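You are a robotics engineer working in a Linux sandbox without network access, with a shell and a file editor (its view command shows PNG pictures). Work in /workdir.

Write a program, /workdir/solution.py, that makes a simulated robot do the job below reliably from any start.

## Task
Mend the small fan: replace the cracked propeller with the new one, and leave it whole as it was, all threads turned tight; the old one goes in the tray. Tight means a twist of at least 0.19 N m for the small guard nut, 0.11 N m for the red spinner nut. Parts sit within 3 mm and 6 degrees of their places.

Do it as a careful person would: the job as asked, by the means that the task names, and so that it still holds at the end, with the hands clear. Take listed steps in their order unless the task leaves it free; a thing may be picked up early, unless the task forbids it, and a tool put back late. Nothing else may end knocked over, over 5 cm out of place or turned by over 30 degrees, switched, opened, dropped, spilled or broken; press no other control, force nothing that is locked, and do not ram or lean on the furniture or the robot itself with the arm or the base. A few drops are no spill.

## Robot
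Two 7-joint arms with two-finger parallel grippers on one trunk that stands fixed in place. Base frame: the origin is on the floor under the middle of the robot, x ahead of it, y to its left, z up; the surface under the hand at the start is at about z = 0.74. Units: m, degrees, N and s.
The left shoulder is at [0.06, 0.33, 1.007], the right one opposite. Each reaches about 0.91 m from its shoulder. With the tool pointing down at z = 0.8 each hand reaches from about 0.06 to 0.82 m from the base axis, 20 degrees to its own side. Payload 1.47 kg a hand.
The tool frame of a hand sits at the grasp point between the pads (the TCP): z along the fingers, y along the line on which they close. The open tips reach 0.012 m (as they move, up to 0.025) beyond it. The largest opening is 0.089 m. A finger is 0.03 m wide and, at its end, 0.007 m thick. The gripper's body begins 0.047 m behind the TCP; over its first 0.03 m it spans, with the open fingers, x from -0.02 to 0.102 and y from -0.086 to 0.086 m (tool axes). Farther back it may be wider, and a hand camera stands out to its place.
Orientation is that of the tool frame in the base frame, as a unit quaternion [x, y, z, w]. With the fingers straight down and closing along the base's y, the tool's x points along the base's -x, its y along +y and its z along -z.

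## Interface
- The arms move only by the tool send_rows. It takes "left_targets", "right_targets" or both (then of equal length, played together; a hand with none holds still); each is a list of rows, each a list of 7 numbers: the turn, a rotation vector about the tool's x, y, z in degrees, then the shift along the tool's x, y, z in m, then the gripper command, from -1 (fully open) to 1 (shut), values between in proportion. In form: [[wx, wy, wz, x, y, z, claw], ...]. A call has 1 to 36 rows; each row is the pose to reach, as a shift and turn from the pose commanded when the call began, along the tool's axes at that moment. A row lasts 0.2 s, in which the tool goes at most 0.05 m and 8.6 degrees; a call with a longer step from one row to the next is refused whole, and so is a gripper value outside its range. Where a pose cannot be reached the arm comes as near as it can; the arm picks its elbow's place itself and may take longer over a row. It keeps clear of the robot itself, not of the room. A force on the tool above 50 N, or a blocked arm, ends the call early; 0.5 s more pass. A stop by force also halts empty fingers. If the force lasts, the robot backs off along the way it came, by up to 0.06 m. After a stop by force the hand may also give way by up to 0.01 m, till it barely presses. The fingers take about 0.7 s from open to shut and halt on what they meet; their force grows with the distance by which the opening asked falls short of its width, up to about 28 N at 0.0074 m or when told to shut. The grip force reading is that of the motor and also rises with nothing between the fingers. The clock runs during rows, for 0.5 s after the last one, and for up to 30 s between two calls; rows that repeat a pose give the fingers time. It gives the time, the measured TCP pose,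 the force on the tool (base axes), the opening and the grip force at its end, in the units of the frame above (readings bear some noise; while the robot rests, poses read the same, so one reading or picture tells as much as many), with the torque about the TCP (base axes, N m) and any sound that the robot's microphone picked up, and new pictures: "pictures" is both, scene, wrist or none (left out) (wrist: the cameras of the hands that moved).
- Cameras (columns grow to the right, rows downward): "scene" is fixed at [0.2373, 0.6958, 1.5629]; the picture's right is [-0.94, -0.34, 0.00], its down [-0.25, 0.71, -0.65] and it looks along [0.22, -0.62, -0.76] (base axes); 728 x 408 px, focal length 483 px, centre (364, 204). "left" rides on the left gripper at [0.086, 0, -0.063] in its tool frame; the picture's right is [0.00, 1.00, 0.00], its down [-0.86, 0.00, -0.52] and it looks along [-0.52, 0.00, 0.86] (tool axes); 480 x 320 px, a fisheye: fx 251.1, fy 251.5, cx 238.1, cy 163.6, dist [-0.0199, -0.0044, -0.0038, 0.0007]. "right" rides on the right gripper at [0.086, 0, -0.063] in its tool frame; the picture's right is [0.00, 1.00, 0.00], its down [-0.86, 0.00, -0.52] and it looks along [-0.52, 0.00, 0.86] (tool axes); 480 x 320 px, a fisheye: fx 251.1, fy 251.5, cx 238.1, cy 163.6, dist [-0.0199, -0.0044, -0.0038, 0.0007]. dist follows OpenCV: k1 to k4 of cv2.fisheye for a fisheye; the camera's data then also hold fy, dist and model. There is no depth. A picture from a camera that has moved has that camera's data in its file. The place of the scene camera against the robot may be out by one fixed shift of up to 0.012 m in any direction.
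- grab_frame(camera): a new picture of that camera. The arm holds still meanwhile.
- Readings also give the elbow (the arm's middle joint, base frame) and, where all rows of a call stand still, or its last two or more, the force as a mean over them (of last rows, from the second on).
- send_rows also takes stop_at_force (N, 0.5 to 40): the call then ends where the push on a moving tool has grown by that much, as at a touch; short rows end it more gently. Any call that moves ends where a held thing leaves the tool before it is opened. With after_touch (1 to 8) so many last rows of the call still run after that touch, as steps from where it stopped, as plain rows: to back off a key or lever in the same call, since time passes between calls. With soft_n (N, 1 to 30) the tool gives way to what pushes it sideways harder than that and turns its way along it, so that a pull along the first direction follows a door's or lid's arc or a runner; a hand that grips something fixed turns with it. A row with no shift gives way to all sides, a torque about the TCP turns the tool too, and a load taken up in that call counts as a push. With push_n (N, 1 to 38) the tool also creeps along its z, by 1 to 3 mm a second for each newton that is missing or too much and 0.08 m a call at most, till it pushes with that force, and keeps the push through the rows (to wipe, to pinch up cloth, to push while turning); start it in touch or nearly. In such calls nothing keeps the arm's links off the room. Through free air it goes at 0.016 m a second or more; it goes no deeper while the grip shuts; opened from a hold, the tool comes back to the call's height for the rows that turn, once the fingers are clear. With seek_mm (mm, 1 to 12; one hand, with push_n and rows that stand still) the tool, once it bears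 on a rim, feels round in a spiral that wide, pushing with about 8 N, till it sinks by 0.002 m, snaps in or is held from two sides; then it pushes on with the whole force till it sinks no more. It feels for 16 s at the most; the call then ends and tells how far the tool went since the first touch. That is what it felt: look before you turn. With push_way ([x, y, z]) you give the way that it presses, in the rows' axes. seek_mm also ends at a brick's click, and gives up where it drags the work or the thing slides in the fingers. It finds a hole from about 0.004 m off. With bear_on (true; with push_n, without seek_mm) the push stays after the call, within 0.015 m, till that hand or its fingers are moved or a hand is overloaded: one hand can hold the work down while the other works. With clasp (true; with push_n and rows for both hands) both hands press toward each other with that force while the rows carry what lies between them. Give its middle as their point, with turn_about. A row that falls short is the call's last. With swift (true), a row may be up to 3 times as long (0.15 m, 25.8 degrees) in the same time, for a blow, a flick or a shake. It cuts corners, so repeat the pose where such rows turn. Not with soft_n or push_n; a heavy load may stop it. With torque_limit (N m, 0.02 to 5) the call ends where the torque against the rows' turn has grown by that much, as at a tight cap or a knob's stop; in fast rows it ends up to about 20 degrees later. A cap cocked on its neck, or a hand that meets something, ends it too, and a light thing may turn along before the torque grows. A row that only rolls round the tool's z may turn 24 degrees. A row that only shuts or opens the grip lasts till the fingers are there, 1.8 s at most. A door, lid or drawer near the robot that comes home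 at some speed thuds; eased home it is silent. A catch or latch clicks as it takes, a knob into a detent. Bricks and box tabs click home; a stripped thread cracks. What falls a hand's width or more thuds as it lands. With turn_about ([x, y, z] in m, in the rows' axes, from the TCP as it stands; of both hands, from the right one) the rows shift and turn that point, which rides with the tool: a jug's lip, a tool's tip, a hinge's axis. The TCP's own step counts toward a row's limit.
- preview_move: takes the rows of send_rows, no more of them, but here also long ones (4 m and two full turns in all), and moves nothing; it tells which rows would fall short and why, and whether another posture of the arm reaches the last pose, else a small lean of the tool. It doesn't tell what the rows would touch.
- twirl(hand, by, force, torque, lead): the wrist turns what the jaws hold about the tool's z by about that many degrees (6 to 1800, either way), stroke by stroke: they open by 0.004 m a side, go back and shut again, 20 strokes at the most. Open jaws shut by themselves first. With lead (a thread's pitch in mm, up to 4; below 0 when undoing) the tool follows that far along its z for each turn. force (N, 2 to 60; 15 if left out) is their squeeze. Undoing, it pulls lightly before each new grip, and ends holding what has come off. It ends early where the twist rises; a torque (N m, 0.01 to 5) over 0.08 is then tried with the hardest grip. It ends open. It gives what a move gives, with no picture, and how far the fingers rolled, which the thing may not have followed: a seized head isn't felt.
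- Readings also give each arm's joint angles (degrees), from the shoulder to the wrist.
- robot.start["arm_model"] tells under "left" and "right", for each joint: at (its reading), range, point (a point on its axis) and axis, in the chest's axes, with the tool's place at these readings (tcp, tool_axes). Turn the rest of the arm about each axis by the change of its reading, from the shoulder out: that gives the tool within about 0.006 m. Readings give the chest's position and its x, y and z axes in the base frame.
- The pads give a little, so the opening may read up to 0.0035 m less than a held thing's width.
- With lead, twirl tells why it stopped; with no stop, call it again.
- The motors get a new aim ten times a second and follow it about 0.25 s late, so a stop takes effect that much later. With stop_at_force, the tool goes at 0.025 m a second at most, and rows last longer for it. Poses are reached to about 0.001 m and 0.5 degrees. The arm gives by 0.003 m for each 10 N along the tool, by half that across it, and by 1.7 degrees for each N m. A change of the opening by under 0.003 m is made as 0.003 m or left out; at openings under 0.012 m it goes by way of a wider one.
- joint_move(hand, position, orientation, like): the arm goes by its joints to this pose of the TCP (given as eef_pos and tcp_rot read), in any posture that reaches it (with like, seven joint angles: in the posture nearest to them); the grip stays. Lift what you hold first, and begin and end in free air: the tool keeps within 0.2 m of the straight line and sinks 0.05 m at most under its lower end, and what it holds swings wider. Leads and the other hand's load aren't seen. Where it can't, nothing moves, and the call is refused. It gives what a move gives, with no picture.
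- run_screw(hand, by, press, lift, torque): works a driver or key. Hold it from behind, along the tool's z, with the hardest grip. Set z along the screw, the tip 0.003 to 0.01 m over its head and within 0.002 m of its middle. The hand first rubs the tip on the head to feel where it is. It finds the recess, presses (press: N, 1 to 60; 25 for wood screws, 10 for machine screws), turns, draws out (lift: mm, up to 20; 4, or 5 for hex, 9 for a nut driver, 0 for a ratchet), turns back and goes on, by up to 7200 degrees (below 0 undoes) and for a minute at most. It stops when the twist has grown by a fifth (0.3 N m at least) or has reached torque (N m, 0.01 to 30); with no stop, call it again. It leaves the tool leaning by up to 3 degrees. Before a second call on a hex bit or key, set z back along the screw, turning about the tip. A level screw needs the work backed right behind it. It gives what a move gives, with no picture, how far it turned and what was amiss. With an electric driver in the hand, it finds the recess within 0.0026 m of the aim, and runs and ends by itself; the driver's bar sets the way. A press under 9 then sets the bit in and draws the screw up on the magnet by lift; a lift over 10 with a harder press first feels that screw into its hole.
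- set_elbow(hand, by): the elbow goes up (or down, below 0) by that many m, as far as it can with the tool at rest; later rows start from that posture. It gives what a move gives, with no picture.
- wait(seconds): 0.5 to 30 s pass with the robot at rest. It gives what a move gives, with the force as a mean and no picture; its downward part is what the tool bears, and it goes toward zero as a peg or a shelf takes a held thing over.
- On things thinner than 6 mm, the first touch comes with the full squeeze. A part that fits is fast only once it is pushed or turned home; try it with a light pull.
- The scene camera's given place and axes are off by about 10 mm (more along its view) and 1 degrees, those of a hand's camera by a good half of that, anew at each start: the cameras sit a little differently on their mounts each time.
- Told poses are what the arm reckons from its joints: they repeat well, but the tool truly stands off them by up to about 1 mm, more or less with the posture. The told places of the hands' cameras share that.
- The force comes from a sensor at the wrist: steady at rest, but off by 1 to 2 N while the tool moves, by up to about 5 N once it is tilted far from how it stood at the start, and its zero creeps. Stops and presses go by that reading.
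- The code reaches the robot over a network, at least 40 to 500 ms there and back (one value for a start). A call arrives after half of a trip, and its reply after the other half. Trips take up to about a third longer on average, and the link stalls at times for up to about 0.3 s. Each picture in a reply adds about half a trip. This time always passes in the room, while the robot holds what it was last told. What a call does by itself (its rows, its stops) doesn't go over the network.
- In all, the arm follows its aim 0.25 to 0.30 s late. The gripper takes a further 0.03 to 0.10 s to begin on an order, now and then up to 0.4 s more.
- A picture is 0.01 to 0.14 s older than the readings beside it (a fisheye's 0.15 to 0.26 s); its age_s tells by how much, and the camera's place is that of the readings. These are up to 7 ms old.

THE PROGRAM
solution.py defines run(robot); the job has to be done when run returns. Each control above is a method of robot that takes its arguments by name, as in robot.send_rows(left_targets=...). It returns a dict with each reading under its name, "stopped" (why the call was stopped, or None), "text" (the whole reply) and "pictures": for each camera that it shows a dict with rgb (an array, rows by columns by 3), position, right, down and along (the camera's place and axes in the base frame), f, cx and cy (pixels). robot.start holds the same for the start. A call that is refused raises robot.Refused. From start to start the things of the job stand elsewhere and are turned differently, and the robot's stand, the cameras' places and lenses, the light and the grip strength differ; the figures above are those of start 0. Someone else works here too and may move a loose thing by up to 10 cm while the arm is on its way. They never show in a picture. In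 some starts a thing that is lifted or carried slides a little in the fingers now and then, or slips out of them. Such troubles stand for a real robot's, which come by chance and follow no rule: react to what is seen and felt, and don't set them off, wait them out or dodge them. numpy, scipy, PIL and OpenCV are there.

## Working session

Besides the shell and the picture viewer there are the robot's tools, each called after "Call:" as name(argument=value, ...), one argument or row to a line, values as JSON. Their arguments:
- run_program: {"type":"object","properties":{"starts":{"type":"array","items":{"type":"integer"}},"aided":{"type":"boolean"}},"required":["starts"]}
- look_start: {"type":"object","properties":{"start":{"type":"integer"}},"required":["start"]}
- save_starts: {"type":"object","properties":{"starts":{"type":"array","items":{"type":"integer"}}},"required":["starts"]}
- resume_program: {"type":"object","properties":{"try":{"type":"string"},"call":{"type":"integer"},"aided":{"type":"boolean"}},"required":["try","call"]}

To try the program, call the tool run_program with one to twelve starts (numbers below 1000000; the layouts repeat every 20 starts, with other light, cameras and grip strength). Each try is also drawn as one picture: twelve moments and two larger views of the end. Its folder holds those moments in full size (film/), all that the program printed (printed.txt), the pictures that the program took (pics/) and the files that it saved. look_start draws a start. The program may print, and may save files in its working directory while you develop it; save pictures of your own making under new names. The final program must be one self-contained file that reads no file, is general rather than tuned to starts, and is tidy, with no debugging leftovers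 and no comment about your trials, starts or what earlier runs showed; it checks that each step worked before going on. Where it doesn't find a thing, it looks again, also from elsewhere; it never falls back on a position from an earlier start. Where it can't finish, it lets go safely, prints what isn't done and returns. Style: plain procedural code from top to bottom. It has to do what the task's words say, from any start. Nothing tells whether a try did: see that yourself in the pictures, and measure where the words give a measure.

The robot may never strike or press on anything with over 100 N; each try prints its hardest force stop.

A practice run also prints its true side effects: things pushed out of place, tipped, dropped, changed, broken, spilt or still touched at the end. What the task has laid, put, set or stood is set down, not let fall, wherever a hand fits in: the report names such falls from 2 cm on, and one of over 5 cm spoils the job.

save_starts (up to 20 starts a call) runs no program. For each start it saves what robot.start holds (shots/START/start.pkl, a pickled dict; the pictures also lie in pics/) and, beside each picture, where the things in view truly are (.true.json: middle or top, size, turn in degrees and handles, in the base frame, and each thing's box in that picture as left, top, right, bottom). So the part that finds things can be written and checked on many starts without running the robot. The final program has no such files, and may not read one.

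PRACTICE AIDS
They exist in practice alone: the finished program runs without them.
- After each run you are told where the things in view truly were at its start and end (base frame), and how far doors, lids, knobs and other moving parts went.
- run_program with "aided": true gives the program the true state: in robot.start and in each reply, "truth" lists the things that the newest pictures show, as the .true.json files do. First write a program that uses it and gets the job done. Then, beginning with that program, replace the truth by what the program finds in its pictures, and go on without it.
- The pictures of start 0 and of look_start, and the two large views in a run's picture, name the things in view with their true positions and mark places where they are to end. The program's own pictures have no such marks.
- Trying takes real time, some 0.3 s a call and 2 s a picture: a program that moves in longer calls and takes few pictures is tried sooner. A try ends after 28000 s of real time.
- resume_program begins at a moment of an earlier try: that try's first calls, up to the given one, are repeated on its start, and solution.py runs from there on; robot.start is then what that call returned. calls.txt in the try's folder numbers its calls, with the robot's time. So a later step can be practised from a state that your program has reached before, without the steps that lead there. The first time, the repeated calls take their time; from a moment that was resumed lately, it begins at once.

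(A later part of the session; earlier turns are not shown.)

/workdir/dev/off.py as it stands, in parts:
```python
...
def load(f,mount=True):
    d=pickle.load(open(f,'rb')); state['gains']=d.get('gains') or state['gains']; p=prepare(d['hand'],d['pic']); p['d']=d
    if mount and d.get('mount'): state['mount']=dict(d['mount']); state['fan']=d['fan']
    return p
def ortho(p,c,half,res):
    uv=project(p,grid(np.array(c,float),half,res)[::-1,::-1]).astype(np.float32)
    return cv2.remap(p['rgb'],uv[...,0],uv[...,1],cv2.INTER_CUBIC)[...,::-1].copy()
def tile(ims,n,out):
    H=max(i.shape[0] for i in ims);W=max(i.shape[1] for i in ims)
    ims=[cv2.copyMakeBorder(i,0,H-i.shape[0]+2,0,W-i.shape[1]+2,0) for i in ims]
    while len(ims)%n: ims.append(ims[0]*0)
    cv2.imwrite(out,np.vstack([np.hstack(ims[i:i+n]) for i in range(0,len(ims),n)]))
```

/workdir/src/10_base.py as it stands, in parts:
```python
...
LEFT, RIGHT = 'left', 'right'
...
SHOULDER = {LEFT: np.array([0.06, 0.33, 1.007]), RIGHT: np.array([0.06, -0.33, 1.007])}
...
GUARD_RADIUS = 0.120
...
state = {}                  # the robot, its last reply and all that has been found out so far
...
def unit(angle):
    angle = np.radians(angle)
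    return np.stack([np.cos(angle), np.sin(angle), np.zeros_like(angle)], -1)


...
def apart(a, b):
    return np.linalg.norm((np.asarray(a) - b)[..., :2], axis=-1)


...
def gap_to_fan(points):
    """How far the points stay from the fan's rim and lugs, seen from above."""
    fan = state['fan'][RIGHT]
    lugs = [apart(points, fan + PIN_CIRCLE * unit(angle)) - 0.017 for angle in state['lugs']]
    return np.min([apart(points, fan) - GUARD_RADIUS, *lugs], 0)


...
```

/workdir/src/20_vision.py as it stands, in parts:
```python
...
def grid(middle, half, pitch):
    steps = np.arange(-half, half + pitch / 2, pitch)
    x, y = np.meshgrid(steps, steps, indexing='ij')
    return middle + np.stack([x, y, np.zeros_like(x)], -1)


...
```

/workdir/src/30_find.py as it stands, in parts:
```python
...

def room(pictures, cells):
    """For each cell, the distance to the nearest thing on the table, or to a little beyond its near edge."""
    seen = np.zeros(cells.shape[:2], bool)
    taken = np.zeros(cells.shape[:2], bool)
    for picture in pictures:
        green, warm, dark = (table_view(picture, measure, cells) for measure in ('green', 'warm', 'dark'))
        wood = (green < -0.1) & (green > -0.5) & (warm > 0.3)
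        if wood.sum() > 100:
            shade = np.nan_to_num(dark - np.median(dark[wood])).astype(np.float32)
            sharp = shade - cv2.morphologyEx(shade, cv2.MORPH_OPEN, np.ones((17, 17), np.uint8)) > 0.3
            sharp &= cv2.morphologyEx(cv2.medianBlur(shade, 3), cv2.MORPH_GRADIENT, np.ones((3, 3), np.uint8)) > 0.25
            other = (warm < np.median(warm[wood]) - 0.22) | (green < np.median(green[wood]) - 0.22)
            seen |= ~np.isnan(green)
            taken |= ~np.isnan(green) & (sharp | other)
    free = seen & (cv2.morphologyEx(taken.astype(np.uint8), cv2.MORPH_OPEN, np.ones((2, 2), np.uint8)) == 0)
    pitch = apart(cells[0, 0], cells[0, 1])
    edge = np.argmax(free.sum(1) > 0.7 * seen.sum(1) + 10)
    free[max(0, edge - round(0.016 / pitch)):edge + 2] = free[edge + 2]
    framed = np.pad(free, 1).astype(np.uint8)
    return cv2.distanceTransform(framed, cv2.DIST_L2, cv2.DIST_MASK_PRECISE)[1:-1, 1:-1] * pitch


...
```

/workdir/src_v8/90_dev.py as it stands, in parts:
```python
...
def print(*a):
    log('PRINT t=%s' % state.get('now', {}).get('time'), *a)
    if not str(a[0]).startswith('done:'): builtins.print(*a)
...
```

Call:
run_program(
  starts=[300,301,302,303,304,305,306,307,308,309,310,311],
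)

```text
start 300: the program ran to its end; ended at 1145 s after 453 calls; force stops 0; side effects: none; picture: runs/043_start300/film.png
truly, at the start (base frame, m): new propeller middle [0.4, 0.251, 0.757], turned -138.0 degrees; small front guard middle [0.465, -0.07, 0.9], turned -90.0 degrees; small rear guard middle [0.465, -0.07, 0.855], turned -90.0 degrees; small guard nut middle [0.455, -0.07, 0.842], turned -90.0 degrees; red spinner nut middle [0.455, -0.07, 0.9], turned -90.0 degrees; black guard pin middle [0.582, -0.07, 0.876], turned -90.0 degrees; black guard pin middle [0.391, 0.04, 0.876], turned -90.0 degrees; black guard pin middle [0.392, -0.18, 0.876], turned -90.0 degrees; cracked propeller middle [0.455, -0.08, 0.874], turned -90.0 degrees; guard scrap top [0.458, -0.363, 0.744], turned -109.0 degrees
truly, at the end (base frame, m): new propeller middle [0.447, -0.064, 0.874], turned 145.0 degrees; small front guard middle [0.465, -0.07, 0.9], turned -90.0 degrees; small rear guard middle [0.465, -0.07, 0.855], turned -90.0 degrees; small guard nut middle [0.455, -0.07, 0.842], turned -88.0 degrees; red spinner nut middle [0.455, -0.07, 0.9], turned -61.0 degrees; black guard pin middle [0.582, -0.07, 0.875], turned -89.0 degrees; black guard pin middle [0.392, 0.04, 0.876], turned -93.0 degrees; black guard pin middle [0.392, -0.18, 0.876], turned -89.0 degrees; cracked propeller middle [0.463, -0.366, 0.761], turned 167.0 degrees; guard scrap top [0.458, -0.363, 0.744], turned -109.0 degrees; yellow cross screwdriver middle [0.519, 0.625, 0.848], turned 83.0 degrees; rubber cord bush middle [0.385, 0.62, 0.755], turned -90.0 degrees; red fibre washer middle [0.31, 0.68, 0.751], turned -90.0 degrees; grey pivot cap middle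 [0.385, 0.69, 0.747], turned -90.0 degrees; pointer dial middle [0.465, 0.69, 0.751], turned -60.0 degrees; tray middle [0.458, -0.363, 0.755], turned -109.0 degrees
The fan is mended.

start 301: the program ran to its end; ended at 1140 s after 458 calls; force stops 0; side effects: none; picture: runs/043_start301/film.png
truly, at the start (base frame, m): new propeller middle [0.54, 0.278, 0.757], turned -117.0 degrees; small front guard middle [0.515, 0.03, 0.9], turned -90.0 degrees; small rear guard middle [0.515, 0.03, 0.855], turned -90.0 degrees; small guard nut middle [0.505, 0.03, 0.842], turned -90.0 degrees; red spinner nut middle [0.505, 0.03, 0.9], turned -90.0 degrees; black guard pin middle [0.632, 0.03, 0.876], turned -90.0 degrees; black guard pin middle [0.441, 0.14, 0.876], turned -90.0 degrees; black guard pin middle [0.441, -0.08, 0.876], turned -90.0 degrees; cracked propeller middle [0.505, 0.02, 0.874], turned -90.0 degrees; guard scrap top [0.673, -0.242, 0.744], turned -95.0 degrees
truly, at the end (base frame, m): new propeller middle [0.504, 0.02, 0.874], turned -96.0 degrees; small front guard middle [0.515, 0.03, 0.9], turned -90.0 degrees; small rear guard middle [0.515, 0.03, 0.855], turned -90.0 degrees; red spinner nut middle [0.505, 0.03, 0.9], turned 145.0 degrees; black guard pin middle [0.632, 0.03, 0.875], turned -89.0 degrees; black guard pin middle [0.442, 0.14, 0.877], turned -90.0 degrees; black guard pin middle [0.442, -0.08, 0.875], turned -89.0 degrees; cracked propeller middle [0.662, -0.254, 0.761], turned -164.0 degrees; guard scrap top [0.673, -0.242, 0.744], turned -95.0 degrees; yellow cross screwdriver middle [0.569, 0.725, 0.848], turned 83.0 degrees; rubber cord bush middle [0.435, 0.72, 0.755], turned -90.0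 degrees; red fibre washer middle [0.36, 0.78, 0.751], turned -90.0 degrees; grey pivot cap middle [0.435, 0.79, 0.747], turned -90.0 degrees
The fan is mended.

start 302: the program ran to its end; ended at 1326 s after 508 calls; force stops 0; side effects: none; picture: runs/043_start302/film.png
truly, at the start (base frame, m): new propeller middle [0.535, 0.351, 0.757], turned -134.0 degrees; small front guard middle [0.565, 0.08, 0.9], turned -90.0 degrees; small rear guard middle [0.565, 0.08, 0.855], turned -90.0 degrees; small guard nut middle [0.555, 0.08, 0.842], turned -90.0 degrees; red spinner nut middle [0.555, 0.08, 0.9], turned -90.0 degrees; black guard pin middle [0.682, 0.08, 0.876], turned -90.0 degrees; black guard pin middle [0.491, 0.19, 0.876], turned -90.0 degrees; black guard pin middle [0.491, -0.03, 0.876], turned -90.0 degrees; cracked propeller middle [0.555, 0.07, 0.874], turned -90.0 degrees; guard scrap top [0.639, -0.14, 0.744], turned -97.0 degrees
truly, at the end (base frame, m): new propeller middle [0.546, 0.085, 0.874], turned 151.0 degrees; small front guard middle [0.564, 0.08, 0.9], turned -90.0 degrees; small rear guard middle [0.565, 0.08, 0.855], turned -90.0 degrees; small guard nut middle [0.555, 0.08, 0.842], turned -90.0 degrees; red spinner nut middle [0.555, 0.08, 0.9], turned -33.0 degrees; black guard pin middle [0.682, 0.08, 0.877], turned -80.0 degrees; black guard pin middle [0.491, 0.19, 0.876], turned -93.0 degrees; black guard pin middle [0.492, -0.03, 0.877], turned -89.0 degrees; cracked propeller middle [0.633, -0.147, 0.761], turned 174.0 degrees; guard scrap top [0.639, -0.14, 0.744], turned -97.0 degrees; rubber cord bush middle [0.485, 0.77, 0.755], turned -90.0 degrees
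the held thing slipped out; trying again
The fan is mended.

start 303: the program ran to its end; ended at 1341 s after 511 calls; force stops 0; side effects: none; picture: runs/043_start303/film.png
truly, at the start (base frame, m): new propeller middle [0.42, 0.304, 0.757], turned -153.0 degrees; small front guard middle [0.465, 0.03, 0.9], turned -90.0 degrees; small rear guard middle [0.465, 0.03, 0.855], turned -90.0 degrees; small guard nut middle [0.455, 0.03, 0.842], turned -90.0 degrees; red spinner nut middle [0.455, 0.03, 0.9], turned -90.0 degrees; black guard pin middle [0.582, 0.03, 0.876], turned -90.0 degrees; black guard pin middle [0.391, 0.14, 0.876], turned -90.0 degrees; black guard pin middle [0.392, -0.08, 0.876], turned -90.0 degrees; cracked propeller middle [0.455, 0.02, 0.874], turned -90.0 degrees; guard scrap top [0.615, -0.283, 0.744], turned -88.0 degrees
truly, at the end (base frame, m): new propeller middle [0.446, 0.035, 0.874], turned 149.0 degrees; small front guard middle [0.465, 0.03, 0.9], turned -90.0 degrees; small rear guard middle [0.465, 0.03, 0.855], turned -90.0 degrees; red spinner nut middle [0.455, 0.03, 0.9], turned 145.0 degrees; black guard pin middle [0.582, 0.03, 0.876], turned -88.0 degrees; black guard pin middle [0.391, 0.14, 0.875], turned -92.0 degrees; black guard pin middle [0.392, -0.08, 0.875], turned -88.0 degrees; cracked propeller middle [0.601, -0.267, 0.761], turned 156.0 degrees; guard scrap top [0.614, -0.283, 0.744], turned -88.0 degrees; yellow cross screwdriver middle [0.519, 0.725, 0.848], turned 83.0 degrees; red fibre washer middle [0.31, 0.78, 0.751], turned -90.0 degrees; grey pivot cap middle [0.385, 0.79, 0.747], turned -90.0 degrees
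the held thing slipped out; trying again
The fan is mended.

start 304: the program ran to its end; ended at 1263 s after 472 calls; force stops 0; side effects: none; picture: runs/043_start304/film.png
truly, at the start (base frame, m): new propeller middle [0.576, 0.21, 0.757], turned -21.0 degrees; small front guard middle [0.565, -0.07, 0.9], turned -90.0 degrees; small rear guard middle [0.565, -0.07, 0.855], turned -90.0 degrees; red spinner nut middle [0.555, -0.07, 0.9], turned -90.0 degrees; black guard pin middle [0.682, -0.07, 0.876], turned -90.0 degrees; black guard pin middle [0.491, 0.04, 0.876], turned -90.0 degrees; black guard pin middle [0.492, -0.18, 0.876], turned -90.0 degrees; cracked propeller middle [0.555, -0.08, 0.874], turned -90.0 degrees; guard scrap top [0.722, -0.399, 0.744], turned -96.0 degrees
truly, at the end (base frame, m): new propeller middle [0.555, -0.08, 0.874], turned -93.0 degrees; small front guard middle [0.565, -0.07, 0.9], turned -90.0 degrees; small rear guard middle [0.565, -0.07, 0.855], turned -90.0 degrees; red spinner nut middle [0.555, -0.07, 0.9], turned 116.0 degrees; black guard pin middle [0.682, -0.07, 0.876], turned -89.0 degrees; black guard pin middle [0.491, 0.04, 0.876], turned -90.0 degrees; black guard pin middle [0.492, -0.18, 0.875], turned -90.0 degrees; cracked propeller middle [0.708, -0.386, 0.761], turned 140.0 degrees; guard scrap top [0.722, -0.399, 0.744], turned -96.0 degrees; red fibre washer middle [0.41, 0.68, 0.751], turned -90.0 degrees; rubber cord bush middle [0.485, 0.62, 0.755], turned -90.0 degrees; yellow cross screwdriver middle [0.619, 0.625, 0.848], turned 83.0 degrees; grey pivot cap middle [0.485, 0.69, 0.747], turned -90.0 degrees; toothed tilt ring middle [0.42, 0.765, 0.744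], turned -90.0 degrees
The fan is mended.

start 305: the program ran to its end; ended at 1249 s after 520 calls; force stops 0; side effects: none; picture: runs/043_start305/film.png
truly, at the start (base frame, m): new propeller middle [0.587, 0.399, 0.757], turned -84.0 degrees; small front guard middle [0.565, 0.03, 0.9], turned -90.0 degrees; small rear guard middle [0.565, 0.03, 0.855], turned -90.0 degrees; red spinner nut middle [0.555, 0.03, 0.9], turned -90.0 degrees; black guard pin middle [0.682, 0.03, 0.876], turned -90.0 degrees; black guard pin middle [0.491, 0.14, 0.876], turned -90.0 degrees; black guard pin middle [0.491, -0.08, 0.876], turned -90.0 degrees; cracked propeller middle [0.555, 0.02, 0.874], turned -90.0 degrees; guard scrap top [0.6, -0.248, 0.744], turned -93.0 degrees
truly, at the end (base frame, m): new propeller middle [0.555, 0.02, 0.874], turned -90.0 degrees; small front guard middle [0.565, 0.03, 0.9], turned -90.0 degrees; small rear guard middle [0.565, 0.03, 0.855], turned -90.0 degrees; red spinner nut middle [0.555, 0.03, 0.9], turned -111.0 degrees; black guard pin middle [0.682, 0.03, 0.875], turned -107.0 degrees; black guard pin middle [0.492, 0.14, 0.875], turned -90.0 degrees; black guard pin middle [0.492, -0.08, 0.876], turned -88.0 degrees; cracked propeller middle [0.586, -0.238, 0.761], turned 126.0 degrees; guard scrap top [0.6, -0.248, 0.744], turned -93.0 degrees; rubber cord bush middle [0.485, 0.72, 0.755], turned -90.0 degrees; red fibre washer middle [0.41, 0.78, 0.751], turned -90.0 degrees; yellow cross screwdriver middle [0.619, 0.725, 0.848], turned 83.0 degrees
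the spinner nut is not where it was seen; trying again
The fan is mended.

start 306: the program ran to its end; ended at 1287 s after 459 calls; force stops 0; side effects: none; picture: runs/043_start306/film.png
truly, at the start (base frame, m): new propeller middle [0.511, 0.295, 0.757], turned -5.0 degrees; small front guard middle [0.515, -0.02, 0.9], turned -90.0 degrees; small rear guard middle [0.515, -0.02, 0.855], turned -90.0 degrees; small guard nut middle [0.505, -0.02, 0.842], turned -90.0 degrees; red spinner nut middle [0.505, -0.02, 0.9], turned -90.0 degrees; black guard pin middle [0.632, -0.02, 0.876], turned -90.0 degrees; black guard pin middle [0.441, 0.09, 0.876], turned -90.0 degrees; black guard pin middle [0.442, -0.13, 0.876], turned -90.0 degrees; cracked propeller middle [0.505, -0.03, 0.874], turned -90.0 degrees; guard scrap top [0.484, -0.395, 0.744], turned -124.0 degrees
truly, at the end (base frame, m): new propeller middle [0.504, -0.029, 0.874], turned -95.0 degrees; small front guard middle [0.515, -0.02, 0.9], turned -90.0 degrees; small rear guard middle [0.515, -0.02, 0.855], turned -90.0 degrees; red spinner nut middle [0.505, -0.02, 0.9], turned 121.0 degrees; black guard pin middle [0.632, -0.02, 0.876], turned -88.0 degrees; black guard pin middle [0.441, 0.09, 0.875], turned -90.0 degrees; black guard pin middle [0.442, -0.13, 0.875], turned -89.0 degrees; cracked propeller middle [0.486, -0.392, 0.761], turned 145.0 degrees; guard scrap top [0.484, -0.395, 0.744], turned -124.0 degrees; yellow cross screwdriver middle [0.569, 0.675, 0.848], turned 83.0 degrees; rubber cord bush middle [0.435, 0.67, 0.755], turned -90.0 degrees; red fibre washer middle [0.36, 0.73, 0.751], turned -90.0 degrees; tray middle [0.484, -0.395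, 0.755], turned -124.0 degrees; grey pivot cap middle [0.435, 0.74, 0.747], turned -90.0 degrees
The fan is mended.

start 307: the program ran to its end; ended at 1121 s after 452 calls; force stops 0; side effects: none; picture: runs/043_start307/film.png
truly, at the start (base frame, m): new propeller middle [0.532, 0.327, 0.757], turned -2.0 degrees; small front guard middle [0.615, 0.03, 0.9], turned -90.0 degrees; small rear guard middle [0.615, 0.03, 0.855], turned -90.0 degrees; small guard nut middle [0.605, 0.03, 0.842], turned -90.0 degrees; red spinner nut middle [0.605, 0.03, 0.9], turned -90.0 degrees; black guard pin middle [0.732, 0.03, 0.876], turned -90.0 degrees; black guard pin middle [0.541, 0.14, 0.876], turned -90.0 degrees; black guard pin middle [0.541, -0.08, 0.876], turned -90.0 degrees; cracked propeller middle [0.605, 0.02, 0.874], turned -90.0 degrees; guard scrap top [0.666, -0.316, 0.744], turned -116.0 degrees
truly, at the end (base frame, m): new propeller middle [0.605, 0.02, 0.874], turned -87.0 degrees; small front guard middle [0.615, 0.031, 0.9], turned -90.0 degrees; small rear guard middle [0.615, 0.03, 0.855], turned -90.0 degrees; red spinner nut middle [0.605, 0.03, 0.9], turned -59.0 degrees; black guard pin middle [0.732, 0.03, 0.876], turned -99.0 degrees; black guard pin middle [0.541, 0.14, 0.875], turned -91.0 degrees; black guard pin middle [0.542, -0.08, 0.875], turned -89.0 degrees; cracked propeller middle [0.651, -0.317, 0.761], turned -147.0 degrees; guard scrap top [0.666, -0.316, 0.744], turned -116.0 degrees; rubber cord bush middle [0.535, 0.72, 0.755], turned -90.0 degrees; red fibre washer middle [0.46, 0.78, 0.751], turned -90.0 degrees
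The fan is mended.

start 308: the program ran to its end; ended at 1806 s after 738 calls; force stops 0; side effects: none; picture: runs/043_start308/film.png
truly, at the start (base frame, m): new propeller middle [0.499, 0.287, 0.757], turned 6.0 degrees; small front guard middle [0.565, 0.03, 0.9], turned -90.0 degrees; small rear guard middle [0.565, 0.03, 0.855], turned -90.0 degrees; red spinner nut middle [0.555, 0.03, 0.9], turned -90.0 degrees; black guard pin middle [0.682, 0.03, 0.876], turned -90.0 degrees; black guard pin middle [0.491, 0.14, 0.876], turned -90.0 degrees; black guard pin middle [0.492, -0.08, 0.876], turned -90.0 degrees; cracked propeller middle [0.555, 0.02, 0.874], turned -90.0 degrees; guard scrap top [0.689, -0.236, 0.744], turned -85.0 degrees
truly, at the end (base frame, m): new propeller middle [0.563, 0.035, 0.874], turned 30.0 degrees; small front guard middle [0.565, 0.03, 0.9], turned -90.0 degrees; small rear guard middle [0.565, 0.03, 0.855], turned -90.0 degrees; red spinner nut middle [0.555, 0.03, 0.9], turned 95.0 degrees; black guard pin middle [0.682, 0.03, 0.876], turned -93.0 degrees; black guard pin middle [0.491, 0.14, 0.876], turned -71.0 degrees; black guard pin middle [0.492, -0.08, 0.877], turned -90.0 degrees; cracked propeller middle [0.675, -0.222, 0.761], turned 145.0 degrees; guard scrap top [0.689, -0.236, 0.744], turned -85.0 degrees; rubber cord bush middle [0.485, 0.72, 0.755], turned -90.0 degrees; red fibre washer middle [0.41, 0.78, 0.751], turned -90.0 degrees; yellow cross screwdriver middle [0.619, 0.725, 0.848], turned 83.0 degrees
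the held thing slipped out; trying again
the fingers did not get the fallen pin; trying again
the pin was passed to the other hand; trying again
the held thing slipped out; trying again
The fan is mended.

start 309: the program ran to its end; ended at 1185 s after 441 calls; force stops 0; side effects: none; picture: runs/043_start309/film.png
truly, at the start (base frame, m): new propeller middle [0.377, 0.289, 0.757], turned 108.0 degrees; small front guard middle [0.465, -0.07, 0.9], turned -90.0 degrees; small rear guard middle [0.465, -0.07, 0.855], turned -90.0 degrees; small guard nut middle [0.455, -0.07, 0.842], turned -90.0 degrees; red spinner nut middle [0.455, -0.07, 0.9], turned -90.0 degrees; black guard pin middle [0.582, -0.07, 0.876], turned -90.0 degrees; black guard pin middle [0.391, 0.04, 0.876], turned -90.0 degrees; black guard pin middle [0.392, -0.18, 0.876], turned -90.0 degrees; cracked propeller middle [0.455, -0.08, 0.874], turned -90.0 degrees; guard scrap top [0.526, -0.342, 0.744], turned -58.0 degrees
truly, at the end (base frame, m): new propeller middle [0.464, -0.065, 0.874], turned 31.0 degrees; small front guard middle [0.465, -0.07, 0.9], turned -90.0 degrees; small rear guard middle [0.465, -0.07, 0.855], turned -90.0 degrees; red spinner nut middle [0.455, -0.07, 0.9], turned 120.0 degrees; black guard pin middle [0.582, -0.07, 0.877], turned -88.0 degrees; black guard pin middle [0.392, 0.04, 0.875], turned -92.0 degrees; black guard pin middle [0.392, -0.18, 0.877], turned -88.0 degrees; cracked propeller middle [0.511, -0.346, 0.761], turned 149.0 degrees; guard scrap top [0.526, -0.342, 0.744], turned -58.0 degrees; rubber cord bush middle [0.385, 0.62, 0.755], turned -90.0 degrees; red fibre washer middle [0.31, 0.68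, 0.751], turned -90.0 degrees; grey pivot cap middle [0.385, 0.69, 0.747], turned -90.0 degrees; pointer dial middle [0.465, 0.69, 0.751], turned -60.0 degrees; toothed tilt ring middle [0.32, 0.765, 0.744], turned -90.0 degrees; black capacitor middle [0.395, 0.775, 0.755], turned -96.0 degrees; pole clamp knob middle [0.555, 0.716, 0.769], turned -90.0 degrees
The fan is mended.

start 310: the program ran to its end; ended at 1438 s after 569 calls; force stops 0; side effects: none; picture: runs/043_start310/film.png
truly, at the start (base frame, m): new propeller middle [0.436, 0.39, 0.757], turned 157.0 degrees; small front guard middle [0.465, 0.03, 0.9], turned -90.0 degrees; small rear guard middle [0.465, 0.03, 0.855], turned -90.0 degrees; small guard nut middle [0.455, 0.03, 0.842], turned -90.0 degrees; red spinner nut middle [0.455, 0.03, 0.9], turned -90.0 degrees; black guard pin middle [0.582, 0.03, 0.876], turned -90.0 degrees; black guard pin middle [0.391, 0.14, 0.876], turned -90.0 degrees; black guard pin middle [0.391, -0.08, 0.876], turned -90.0 degrees; cracked propeller middle [0.455, 0.02, 0.874], turned -90.0 degrees; guard scrap top [0.463, -0.192, 0.744], turned -91.0 degrees
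truly, at the end (base frame, m): new propeller middle [0.447, 0.035, 0.874], turned 148.0 degrees; small front guard middle [0.359, 0.593, 0.776], turned -91.0 degrees; small rear guard middle [0.465, 0.03, 0.855], turned -90.0 degrees; small guard nut middle [0.455, 0.03, 0.842], turned -90.0 degrees; red spinner nut middle [0.455, 0.03, 0.9], turned 145.0 degrees; black guard pin middle [0.295, -0.153, 0.757], turned -179.0 degrees; black guard pin middle [0.295, -0.184, 0.757], turned -122.0 degrees; black guard pin middle [0.295, -0.216, 0.757], turned -60.0 degrees; cracked propeller middle [0.478, -0.203, 0.761], turned -67.0 degrees; guard scrap top [0.463, -0.192, 0.744], turned -91.0 degrees; yellow cross screwdriver middle [0.519, 0.725, 0.848], turned 83.0 degrees; rubber cord bush middle [0.385, 0.72, 0.755], turned -90.0 degrees; red fibre washer middle [0.31, 0.78, 0.751], turned -90.0 degrees; grey pivot cap middle [0.385, 0.79, 0.747], turned -90.0 degrees
the fingers came down on the front guard; trying again
the fingers came down on the front guard; trying again
the fingers came down on the front guard; trying again
the fingers came down on the front guard; trying again
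the fingers came down on the front guard; trying again
the fingers came down on the front guard; trying again
Stopped: too many tries have failed. Not done: fit the front guard; press the guard pins home.

start 311: the program ran to its end; ended at 1246 s after 455 calls; force stops 0; side effects: none; picture: runs/043_start311/film.png
truly, at the start (base frame, m): new propeller middle [0.485, 0.367, 0.757], turned -70.0 degrees; small front guard middle [0.565, 0.08, 0.9], turned -90.0 degrees; small rear guard middle [0.565, 0.08, 0.855], turned -90.0 degrees; small guard nut middle [0.555, 0.08, 0.842], turned -90.0 degrees; red spinner nut middle [0.555, 0.08, 0.9], turned -90.0 degrees; black guard pin middle [0.682, 0.08, 0.876], turned -90.0 degrees; black guard pin middle [0.491, 0.19, 0.876], turned -90.0 degrees; black guard pin middle [0.491, -0.03, 0.876], turned -90.0 degrees; cracked propeller middle [0.555, 0.07, 0.874], turned -90.0 degrees; guard scrap top [0.679, -0.274, 0.744], turned -89.0 degrees
truly, at the end (base frame, m): new propeller middle [0.555, 0.07, 0.874], turned -90.0 degrees; small front guard middle [0.565, 0.08, 0.9], turned -90.0 degrees; small rear guard middle [0.565, 0.08, 0.855], turned -90.0 degrees; small guard nut middle [0.555, 0.08, 0.842], turned -90.0 degrees; red spinner nut middle [0.555, 0.08, 0.9], turned -33.0 degrees; black guard pin middle [0.682, 0.08, 0.876], turned -91.0 degrees; black guard pin middle [0.492, 0.19, 0.876], turned -93.0 degrees; black guard pin middle [0.492, -0.03, 0.875], turned -89.0 degrees; cracked propeller middle [0.668, -0.266, 0.761], turned 159.0 degrees; guard scrap top [0.679, -0.274, 0.744], turned -89.0 degrees; rubber cord bush middle [0.485, 0.77, 0.755], turned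 -90.0 degrees
The fan is mended.
```

View /workdir/runs/043_start310/film.png

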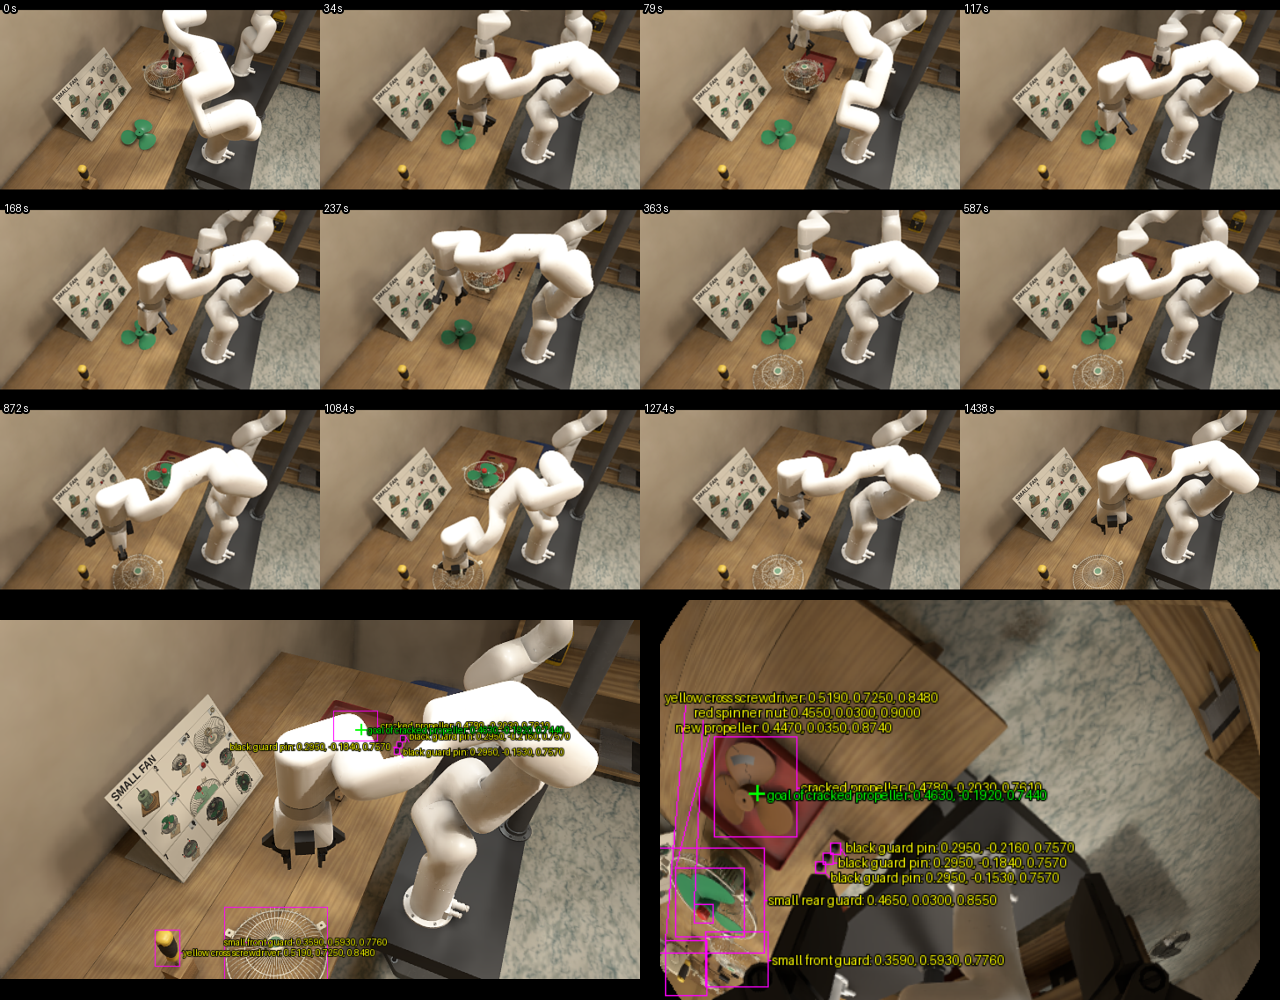

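```bash
cd /workdir; ls runs/043_start310 runs/043_start310/pics | head -30; ls runs/043_start310/pics | wc -l; sed -n '150,200p' runs/043_start310/calls.txt | cut -c1-200
```

```text
runs/043_start310:
calls.txt
film
film.png
pics
printed.txt
solution.py

runs/043_start310/pics:
000_left.json
000_left.png
000_right.json
000_right.png
000_scene.json
000_scene.png
004_right.json
004_right.png
006_right.json
006_right.png
008_right.json
008_right.png
011_right.json
011_right.png
013_right.json
013_right.png
016_right.json
016_right.png
018_right.json
018_right.png
021_right.json
232
150 272.4 s joint_move
151 272.5 s grab_frame
152 276.5 s joint_move
153 276.7 s grab_frame
154 278.1 s send_rows
155 281.9 s joint_move
156 283.0 s send_rows
157 285.1 s send_rows
158 287.6 s send_rows
159 288.7 s send_rows
160 289.8 s send_rows
161 362.9 s twirl
162 438.1 s twirl
163 469.3 s twirl
164 470.6 s send_rows
165 473.5 s send_rows
166 480.0 s send_rows
167 484.4 s send_rows
168 485.5 s send_rows
169 486.8 s send_rows
170 488.1 s send_rows
171 490.0 s send_rows
172 494.5 s joint_move
173 494.6 s grab_frame
174 499.3 s send_rows
175 499.5 s grab_frame
176 500.9 s send_rows
177 501.8 s send_rows
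178 503.2 s joint_move
179 504.6 s send_rows
180 506.9 s send_rows
181 509.2 s send_rows
182 510.3 s send_rows
183 512.1 s send_rows
184 514.6 s send_rows
185 517.1 s send_rows
186 523.5 s send_rows
187 528.1 s send_rows
188 529.2 s send_rows
189 530.5 s send_rows
190 531.8 s send_rows
191 533.5 s send_rows
192 537.5 s joint_move
193 537.7 s grab_frame
194 540.5 s joint_move
195 541.7 s send_rows
196 547.3 s send_rows
197 547.5 s grab_frame
198 549.1 s send_rows
199 550.8 s send_rows
200 555.3 s send_rows
```

```bash
cd /workdir && cat dev/off.py | head -50; grep -h "spot_for_guard" runs/042_start230/log.txt | grep pic; ls runs/043_start310/pics | grep left.png | tr '\n' ' '
```

```text
import sys,pickle,glob,os,numpy as np,cv2
ns={}
exec(''.join(open(f).read() for f in sorted(glob.glob('/workdir/src/[1-8]*.py'))),ns)
globals().update({k:v for k,v in ns.items() if not k.startswith('__')})
state.update(mount={'left':np.zeros(6),'right':np.zeros(6)},table=.74,fan={},gains={'left':np.ones(3),'right':np.ones(3)})
def load(f,mount=True):
    d=pickle.load(open(f,'rb')); state['gains']=d.get('gains') or state['gains']; p=prepare(d['hand'],d['pic']); p['d']=d
    if mount and d.get('mount'): state['mount']=dict(d['mount']); state['fan']=d['fan']
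    return p
def ortho(p,c,half,res):
    uv=project(p,grid(np.array(c,float),half,res)[::-1,::-1]).astype(np.float32)
    return cv2.remap(p['rgb'],uv[...,0],uv[...,1],cv2.INTER_CUBIC)[...,::-1].copy()
def tile(ims,n,out):
    H=max(i.shape[0] for i in ims);W=max(i.shape[1] for i in ims)
    ims=[cv2.copyMakeBorder(i,0,H-i.shape[0]+2,0,W-i.shape[1]+2,0) for i in ims]
    while len(ims)%n: ims.append(ims[0]*0)
    cv2.imwrite(out,np.vstack([np.hstack(ims[i:i+n]) for i in range(0,len(ims),n)]))
#129 pic p030 left take_guard_off/spot_for_guard/survey/look
#131 pic p031 left take_guard_off/spot_for_guard/survey/look
#133 pic p032 left take_guard_off/spot_for_guard/survey/look
000_left.png 045_left.png 047_left.png 050_left.png 052_left.png 055_left.png 057_left.png 060_left.png 062_left.png 158_left.png 160_left.png 162_left.png 260_left.png 263_left.png 269_left.png 332_left.png 336_left.png 342_left.png 351_left.png 355_left.png 362_left.png 371_left.png 375_left.png 381_left.png 396_left.png 398_left.png 400_left.png 402_left.png 404_left.png 406_left.png 409_left.png 411_left.png 413_left.png 415_left.png 417_left.png 420_left.png 435_left.png 439_left.png 446_left.png 460_left.png 462_left.png 464_left.png 466_left.png 468_left.png 470_left.png 473_left.png 475_left.png 478_left.png 480_left.png 482_left.png 484_left.png 499_left.png 502_left.png 509_left.png 522_left.png 524_left.png 526_left.png 528_left.png 530_left.png 532_left.png 535_left.png 537_left.png 539_left.png 541_left.png 544_left.png 546_left.png 561_left.png 565_left.png 571_left.png 586_left.png 588_left.png 590_left.png 592_left.png 594_left.png 596_left.png 599_left.png 601_left.png 603_left.png 605_left.png 607_left.png 609_left.png 
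```

```bash
cd /workdir && cat > dev/sp1.py <<'EOF'
from off import *
import re
ims=[]; seen=set()
for run in sorted(glob.glob('/workdir/runs/04[12]_*')):
    lay=int(run.split('start')[1])%20
    if lay in seen: continue
    seen.add(lay)
    ps=re.findall(r'pic (p\d+) left take_guard_off/spot_for_guard',open(run+'/log.txt').read())[:3]
    P=[load(f'{run}/{p}.pkl') for p in ps]; d=P[0]['d']; state['lugs']=d['lugs']; fan=state['fan'][LEFT]
    cells = grid(fan + [0, 0.38, 0.008], 0.39, 0.004)
    space = np.minimum(room(P, cells), gap_to_fan(cells))
    gaps = [space - GUARD_RADIUS]
    for angle in state['lugs']:
        tab = np.round(-0.131 * unit(angle)[:2] / 0.004).astype(int)
        gaps.append(np.roll(space, tab, (0, 1)) - 0.009)
    gap = np.where(apart(cells, SHOULDER[LEFT]) < 0.64, np.min(gaps, 0), -1)
    sc=np.minimum(gap, 0.04) - 0.03 * apart(cells, fan); i=np.unravel_index(sc.argmax(),sc.shape)
    spot=cells[i]; print(lay, np.round(spot-fan,3), 'gap %.3f'%gap[i], 'bush %.3f'%(apart(spot,fan+[-.07,.69,0])-.12))
    if gap[i]<0.02 or lay==10:
        im=ortho(P[0],fan+[0,.38,.008],.39,.002)//2+ortho(P[2],fan+[0,.38,.008],.39,.002)//2
        m=cv2.resize((space<=0).astype(np.uint8)[::-1,::-1],im.shape[:2],interpolation=0)>0
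        im[m]=im[m]//2+np.array([100,0,100],np.uint8)
        cv2.circle(im,(im.shape[1]-1-2*i[1],im.shape[0]-1-2*i[0]),60,(255,255,0),1); cv2.putText(im,str(lay),(5,20),0,.7,(255,255,255))
        ims.append(im)
tile(ims,3,'/tmp/sp.png')
EOF
cd dev && python sp1.py
```

```text
13 [0.166 0.526 0.008] gap 0.018 bush 0.167
14 [-0.078  0.51   0.008] gap 0.041 bush 0.060
15 [-0.078  0.406  0.008] gap 0.040 bush 0.164
16 [-0.086  0.47   0.008] gap 0.040 bush 0.101
17 [0.166 0.49  0.008] gap 0.040 bush 0.189
18 [-0.062  0.49   0.008] gap 0.040 bush 0.080
19 [0.154 0.426 0.008] gap 0.041 bush 0.226
0 [0.09  0.522 0.008] gap 0.020 bush 0.112
1 [-0.082  0.49   0.008] gap 0.040 bush 0.080
2 [-0.09   0.522  0.008] gap 0.032 bush 0.049
3 [-0.086  0.526  0.008] gap 0.034 bush 0.045
4 [-0.086  0.522  0.008] gap 0.036 bush 0.049
5 [-0.114  0.242  0.008] gap 0.004 bush 0.330
6 [0.118 0.518 0.008] gap 0.026 bush 0.135
7 [0.038 0.51  0.008] gap 0.031 bush 0.090
8 [0.046 0.482 0.008] gap 0.042 bush 0.118
9 [0.042 0.53  0.008] gap 0.007 bush 0.075
10 [-0.106  0.558  0.008] gap 0.014 bush 0.017
11 [-0.09   0.534  0.008] gap 0.028 bush 0.037
12 [-0.106  0.538  0.008] gap 0.016 bush 0.036
```

View /tmp/sp.png

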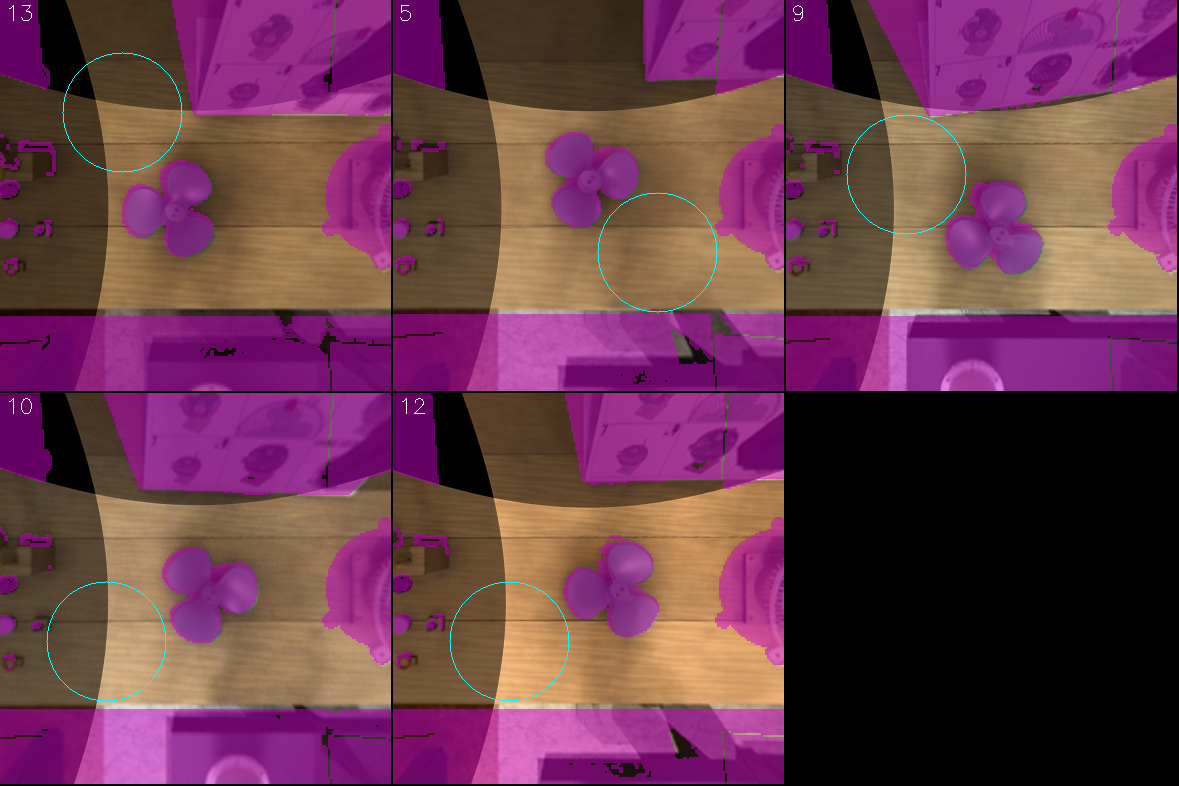

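```bash
cd /workdir && cat > dev/sp2.py <<'EOF'
from off import *
import re, inspect
code=''.join(open(f).read() for f in sorted(glob.glob('/workdir/src/[1-8]*.py')))
i=code.index('def room('); j=code.index('\n\n\n',i)
def mk(over):
    d=dict(ns); exec(code[i:j].replace('0.016 /',f'{over} /'),d); return d['room']
V=[(0.008,0.016),(0.018,0.016),(0.018,0.028),(0.024,0.028)]
R={o:mk(o) for _,o in V}
res={}
for run in sorted(glob.glob('/workdir/runs/0[234][0-9]_*')):
    if not os.path.exists(run+'/log.txt') or run<'/workdir/runs/028': continue
    lay=int(run.split('start')[1])%20
    if lay not in (0,5,6,9,10,11,12,13,2): continue
    ps=re.findall(r'pic (p\d+) left take_guard_off/spot_for_guard',open(run+'/log.txt').read())[:3]
    if len(ps)<3: continue
    P=[load(f'{run}/{p}.pkl') for p in ps]; d=P[0]['d']; state['lugs']=d['lugs']; fan=state['fan'][LEFT]
    T=[t for p in P for t in p['d']['truth'] or [] if t['name']=='new propeller']
    if not T: continue
    t=T[0]; yaw=t['yaw'] if 'yaw' in t else t['turn']; hub=np.array(t['centre'])-0.0105*unit(yaw)
    out=''
    for z,o in V:
        cells = grid(fan + [0, 0.38, z], 0.39, 0.004)
        space = np.minimum(R[o](P, cells), gap_to_fan(cells))
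        gaps = [space - GUARD_RADIUS]
        for angle in state['lugs']:
            tab = np.round(-0.131 * unit(angle)[:2] / 0.004).astype(int)
            gaps.append(np.roll(space, tab, (0, 1)) - 0.009)
        gap = np.where(apart(cells, SHOULDER[LEFT]) < 0.64, np.min(gaps, 0), -1)
        sc=np.minimum(gap, 0.04) - 0.03 * apart(cells, fan); k=np.unravel_index(sc.argmax(),sc.shape)
        spot=cells[k]
        pts=np.vstack([spot+.122*unit(np.arange(0,360,3.)),spot+.138*unit(np.array([0,120,240.]))])
        prop=min(apart(pts,hub+.05*unit(yaw+a)).min() for a in (0,120,240))-.052
        bush=apart(pts,fan+[-.07,.69,0]).min()-.01; sd=apart(pts,fan+[.064,.695,0]).min()-.03
        out+=' | %4d %4d g%3d p%3d b%3d f%3d'%(*((spot-fan)[:2]*1e3),gap[k]*1e3,prop*1e3,min(bush,sd)*1e3,gap_to_fan(pts).min()*1e3)
    print('%2d'%lay,run[-8:],out)
EOF
cd dev && python sp2.py | sort -n
```

```text
 0 start100  |   86  526 g 23 p 29 b 18 f287 |   86  522 g 20 p 27 b 22 f283 |   86  522 g 20 p 27 b 22 f283 |   86  522 g 19 p 27 b 22 f283
 0 start220  |   90  522 g 20 p 30 b 22 f283 |   90  518 g 19 p 28 b 26 f279 |   90  518 g 19 p 28 b 26 f279 |   90  518 g 16 p 28 b 26 f279
 2 start102  |  -85  522 g 32 p 30 b 36 f275 |  -81  518 g 28 p 25 b 40 f270 |  -93  518 g 32 p 28 b 41 f271 |  -89  518 g 29 p 27 b 41 f271
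 2 start222  |  -89  522 g 32 p 32 b 37 f274 |  -81  522 g 30 p 29 b 36 f274 |  -89  522 g 32 p 32 b 37 f274 |  -89  518 g 29 p 28 b 41 f270
 5 start105  | -113  246 g  3 p -1 b314 f  4 | -109  246 g  2 p -5 b313 f  3 | -117  246 g  8 p  1 b314 f  6 | -113  246 g  5 p -1 b314 f  4
 5 start205  | -113  242 g  3 p  0 b318 f  2 | -109  242 g  2 p -4 b317 f  0 | -117  246 g  7 p  0 b314 f  7 | -113  246 g  5 p -2 b314 f  6
 5 start225  | -113  242 g  4 p  0 b318 f  2 | -105  242 g  0 p -6 b317 f  0 | -113  246 g  5 p -1 b314 f  6 | -113  242 g  4 p  0 b318 f  2
 6 start106  |  118  518 g 23 p 30 b 29 f281 |  118  514 g 18 p 28 b 33 f277 | -105  534 g 20 p 17 b 28 f286 | -101  534 g 17 p 15 b 27 f285
 6 start226  |  118  518 g 26 p 30 b 29 f281 |  118  518 g 23 p 30 b 29 f281 |  118  518 g 23 p 30 b 29 f281 |  118  518 g 19 p 30 b 29 f281
 9 start109  |   38  550 g 10 p 17 b -4 f305 |   42  546 g  7 p 18 b -1 f301 |   42  546 g  7 p 18 b -1 f301 |   38  550 g  5 p 17 b -4 f305
 9 start109  |   42  546 g 12 p 18 b -1 f301 |   38  534 g  7 p 10 b 11 f289 |   38  534 g  7 p 10 b 11 f289 |   38  530 g  3 p  9 b 15 f285
 9 start209  |   42  538 g  7 p 16 b  6 f292 |   42  538 g  3 p 16 b  6 f292 | -117  574 g  5 p  5 b -5 f327 | -117  574 g  3 p  5 b -5 f327
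 9 start229  |   42  530 g  7 p 12 b 14 f284 |   42  530 g  3 p 12 b 14 f284 |   42  530 g  3 p 12 b 14 f284 |   46  534 g  0 p 17 b 10 f289
10 start110  | -109  554 g 11 p 13 b 10 f307 | -105  550 g  4 p  8 b 12 f303 | -117  546 g  8 p  8 b 19 f300 | -113  546 g  5 p  6 b 18 f299
10 start210  | -113  550 g  7 p  9 b 14 f304 | -105  554 g  5 p 11 b  8 f307 | -113  554 g  8 p 13 b 10 f308 | -113  550 g  7 p  9 b 14 f304
10 start230  | -105  558 g 14 p 14 b  4 f311 | -105  554 g 12 p 11 b  8 f307 | -113  554 g 15 p 13 b 10 f307 | -113  554 g 12 p 13 b 10 f307
11 start111  |   82  518 g 25 p 32 b 25 f279 |   86  514 g 26 p 32 b 30 f275 |   86  514 g 26 p 32 b 30 f275 |   86  510 g 24 p 29 b 34 f271
11 start211  |   82  518 g 25 p 31 b 25 f278 |   86  514 g 28 p 31 b 30 f274 |   86  514 g 28 p 31 b 30 f274 |   82  510 g 24 p 26 b 33 f270
11 start231  |  -89  534 g 28 p 30 b 25 f285 |   86  510 g 27 p 28 b 34 f270 |   86  510 g 27 p 28 b 34 f270 |  -97  526 g 22 p 24 b 34 f277
12 start112  | -101  542 g 16 p 17 b 19 f294 |  -97  538 g 14 p 12 b 22 f290 | -105  538 g 17 p 16 b 24 f291 | -101  538 g 16 p 14 b 23 f290
12 start212  | -101  546 g 17 p 20 b 15 f298 |  -97  538 g 12 p 11 b 22 f290 | -109  538 g 16 p 17 b 25 f291 | -105  534 g 14 p 12 b 28 f287
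12 start232  | -105  538 g 16 p 15 b 24 f290 | -101  534 g 12 p  9 b 27 f286 | -109  534 g 16 p 14 b 29 f287 | -105  534 g 12 p 11 b 28 f286
13 start113  |  166  526 g 17 p 26 b 29 f297 |  162  522 g 15 p 21 b 30 f293 |  162  522 g 15 p 21 b 30 f293 |  166  522 g 14 p 24 b 32 f294
13 start213  |  166  526 g 17 p 26 b 29 f296 |  162  522 g 15 p 20 b 30 f292 |  162  522 g 15 p 20 b 30 f292 |  166  522 g 15 p 23 b 32 f293
13 start233  |  170  526 g 17 p 29 b 31 f297 |  162  522 g 15 p 20 b 30 f292 |  162  522 g 15 p 20 b 30 f292 |  162  518 g 12 p 17 b 34 f288
```

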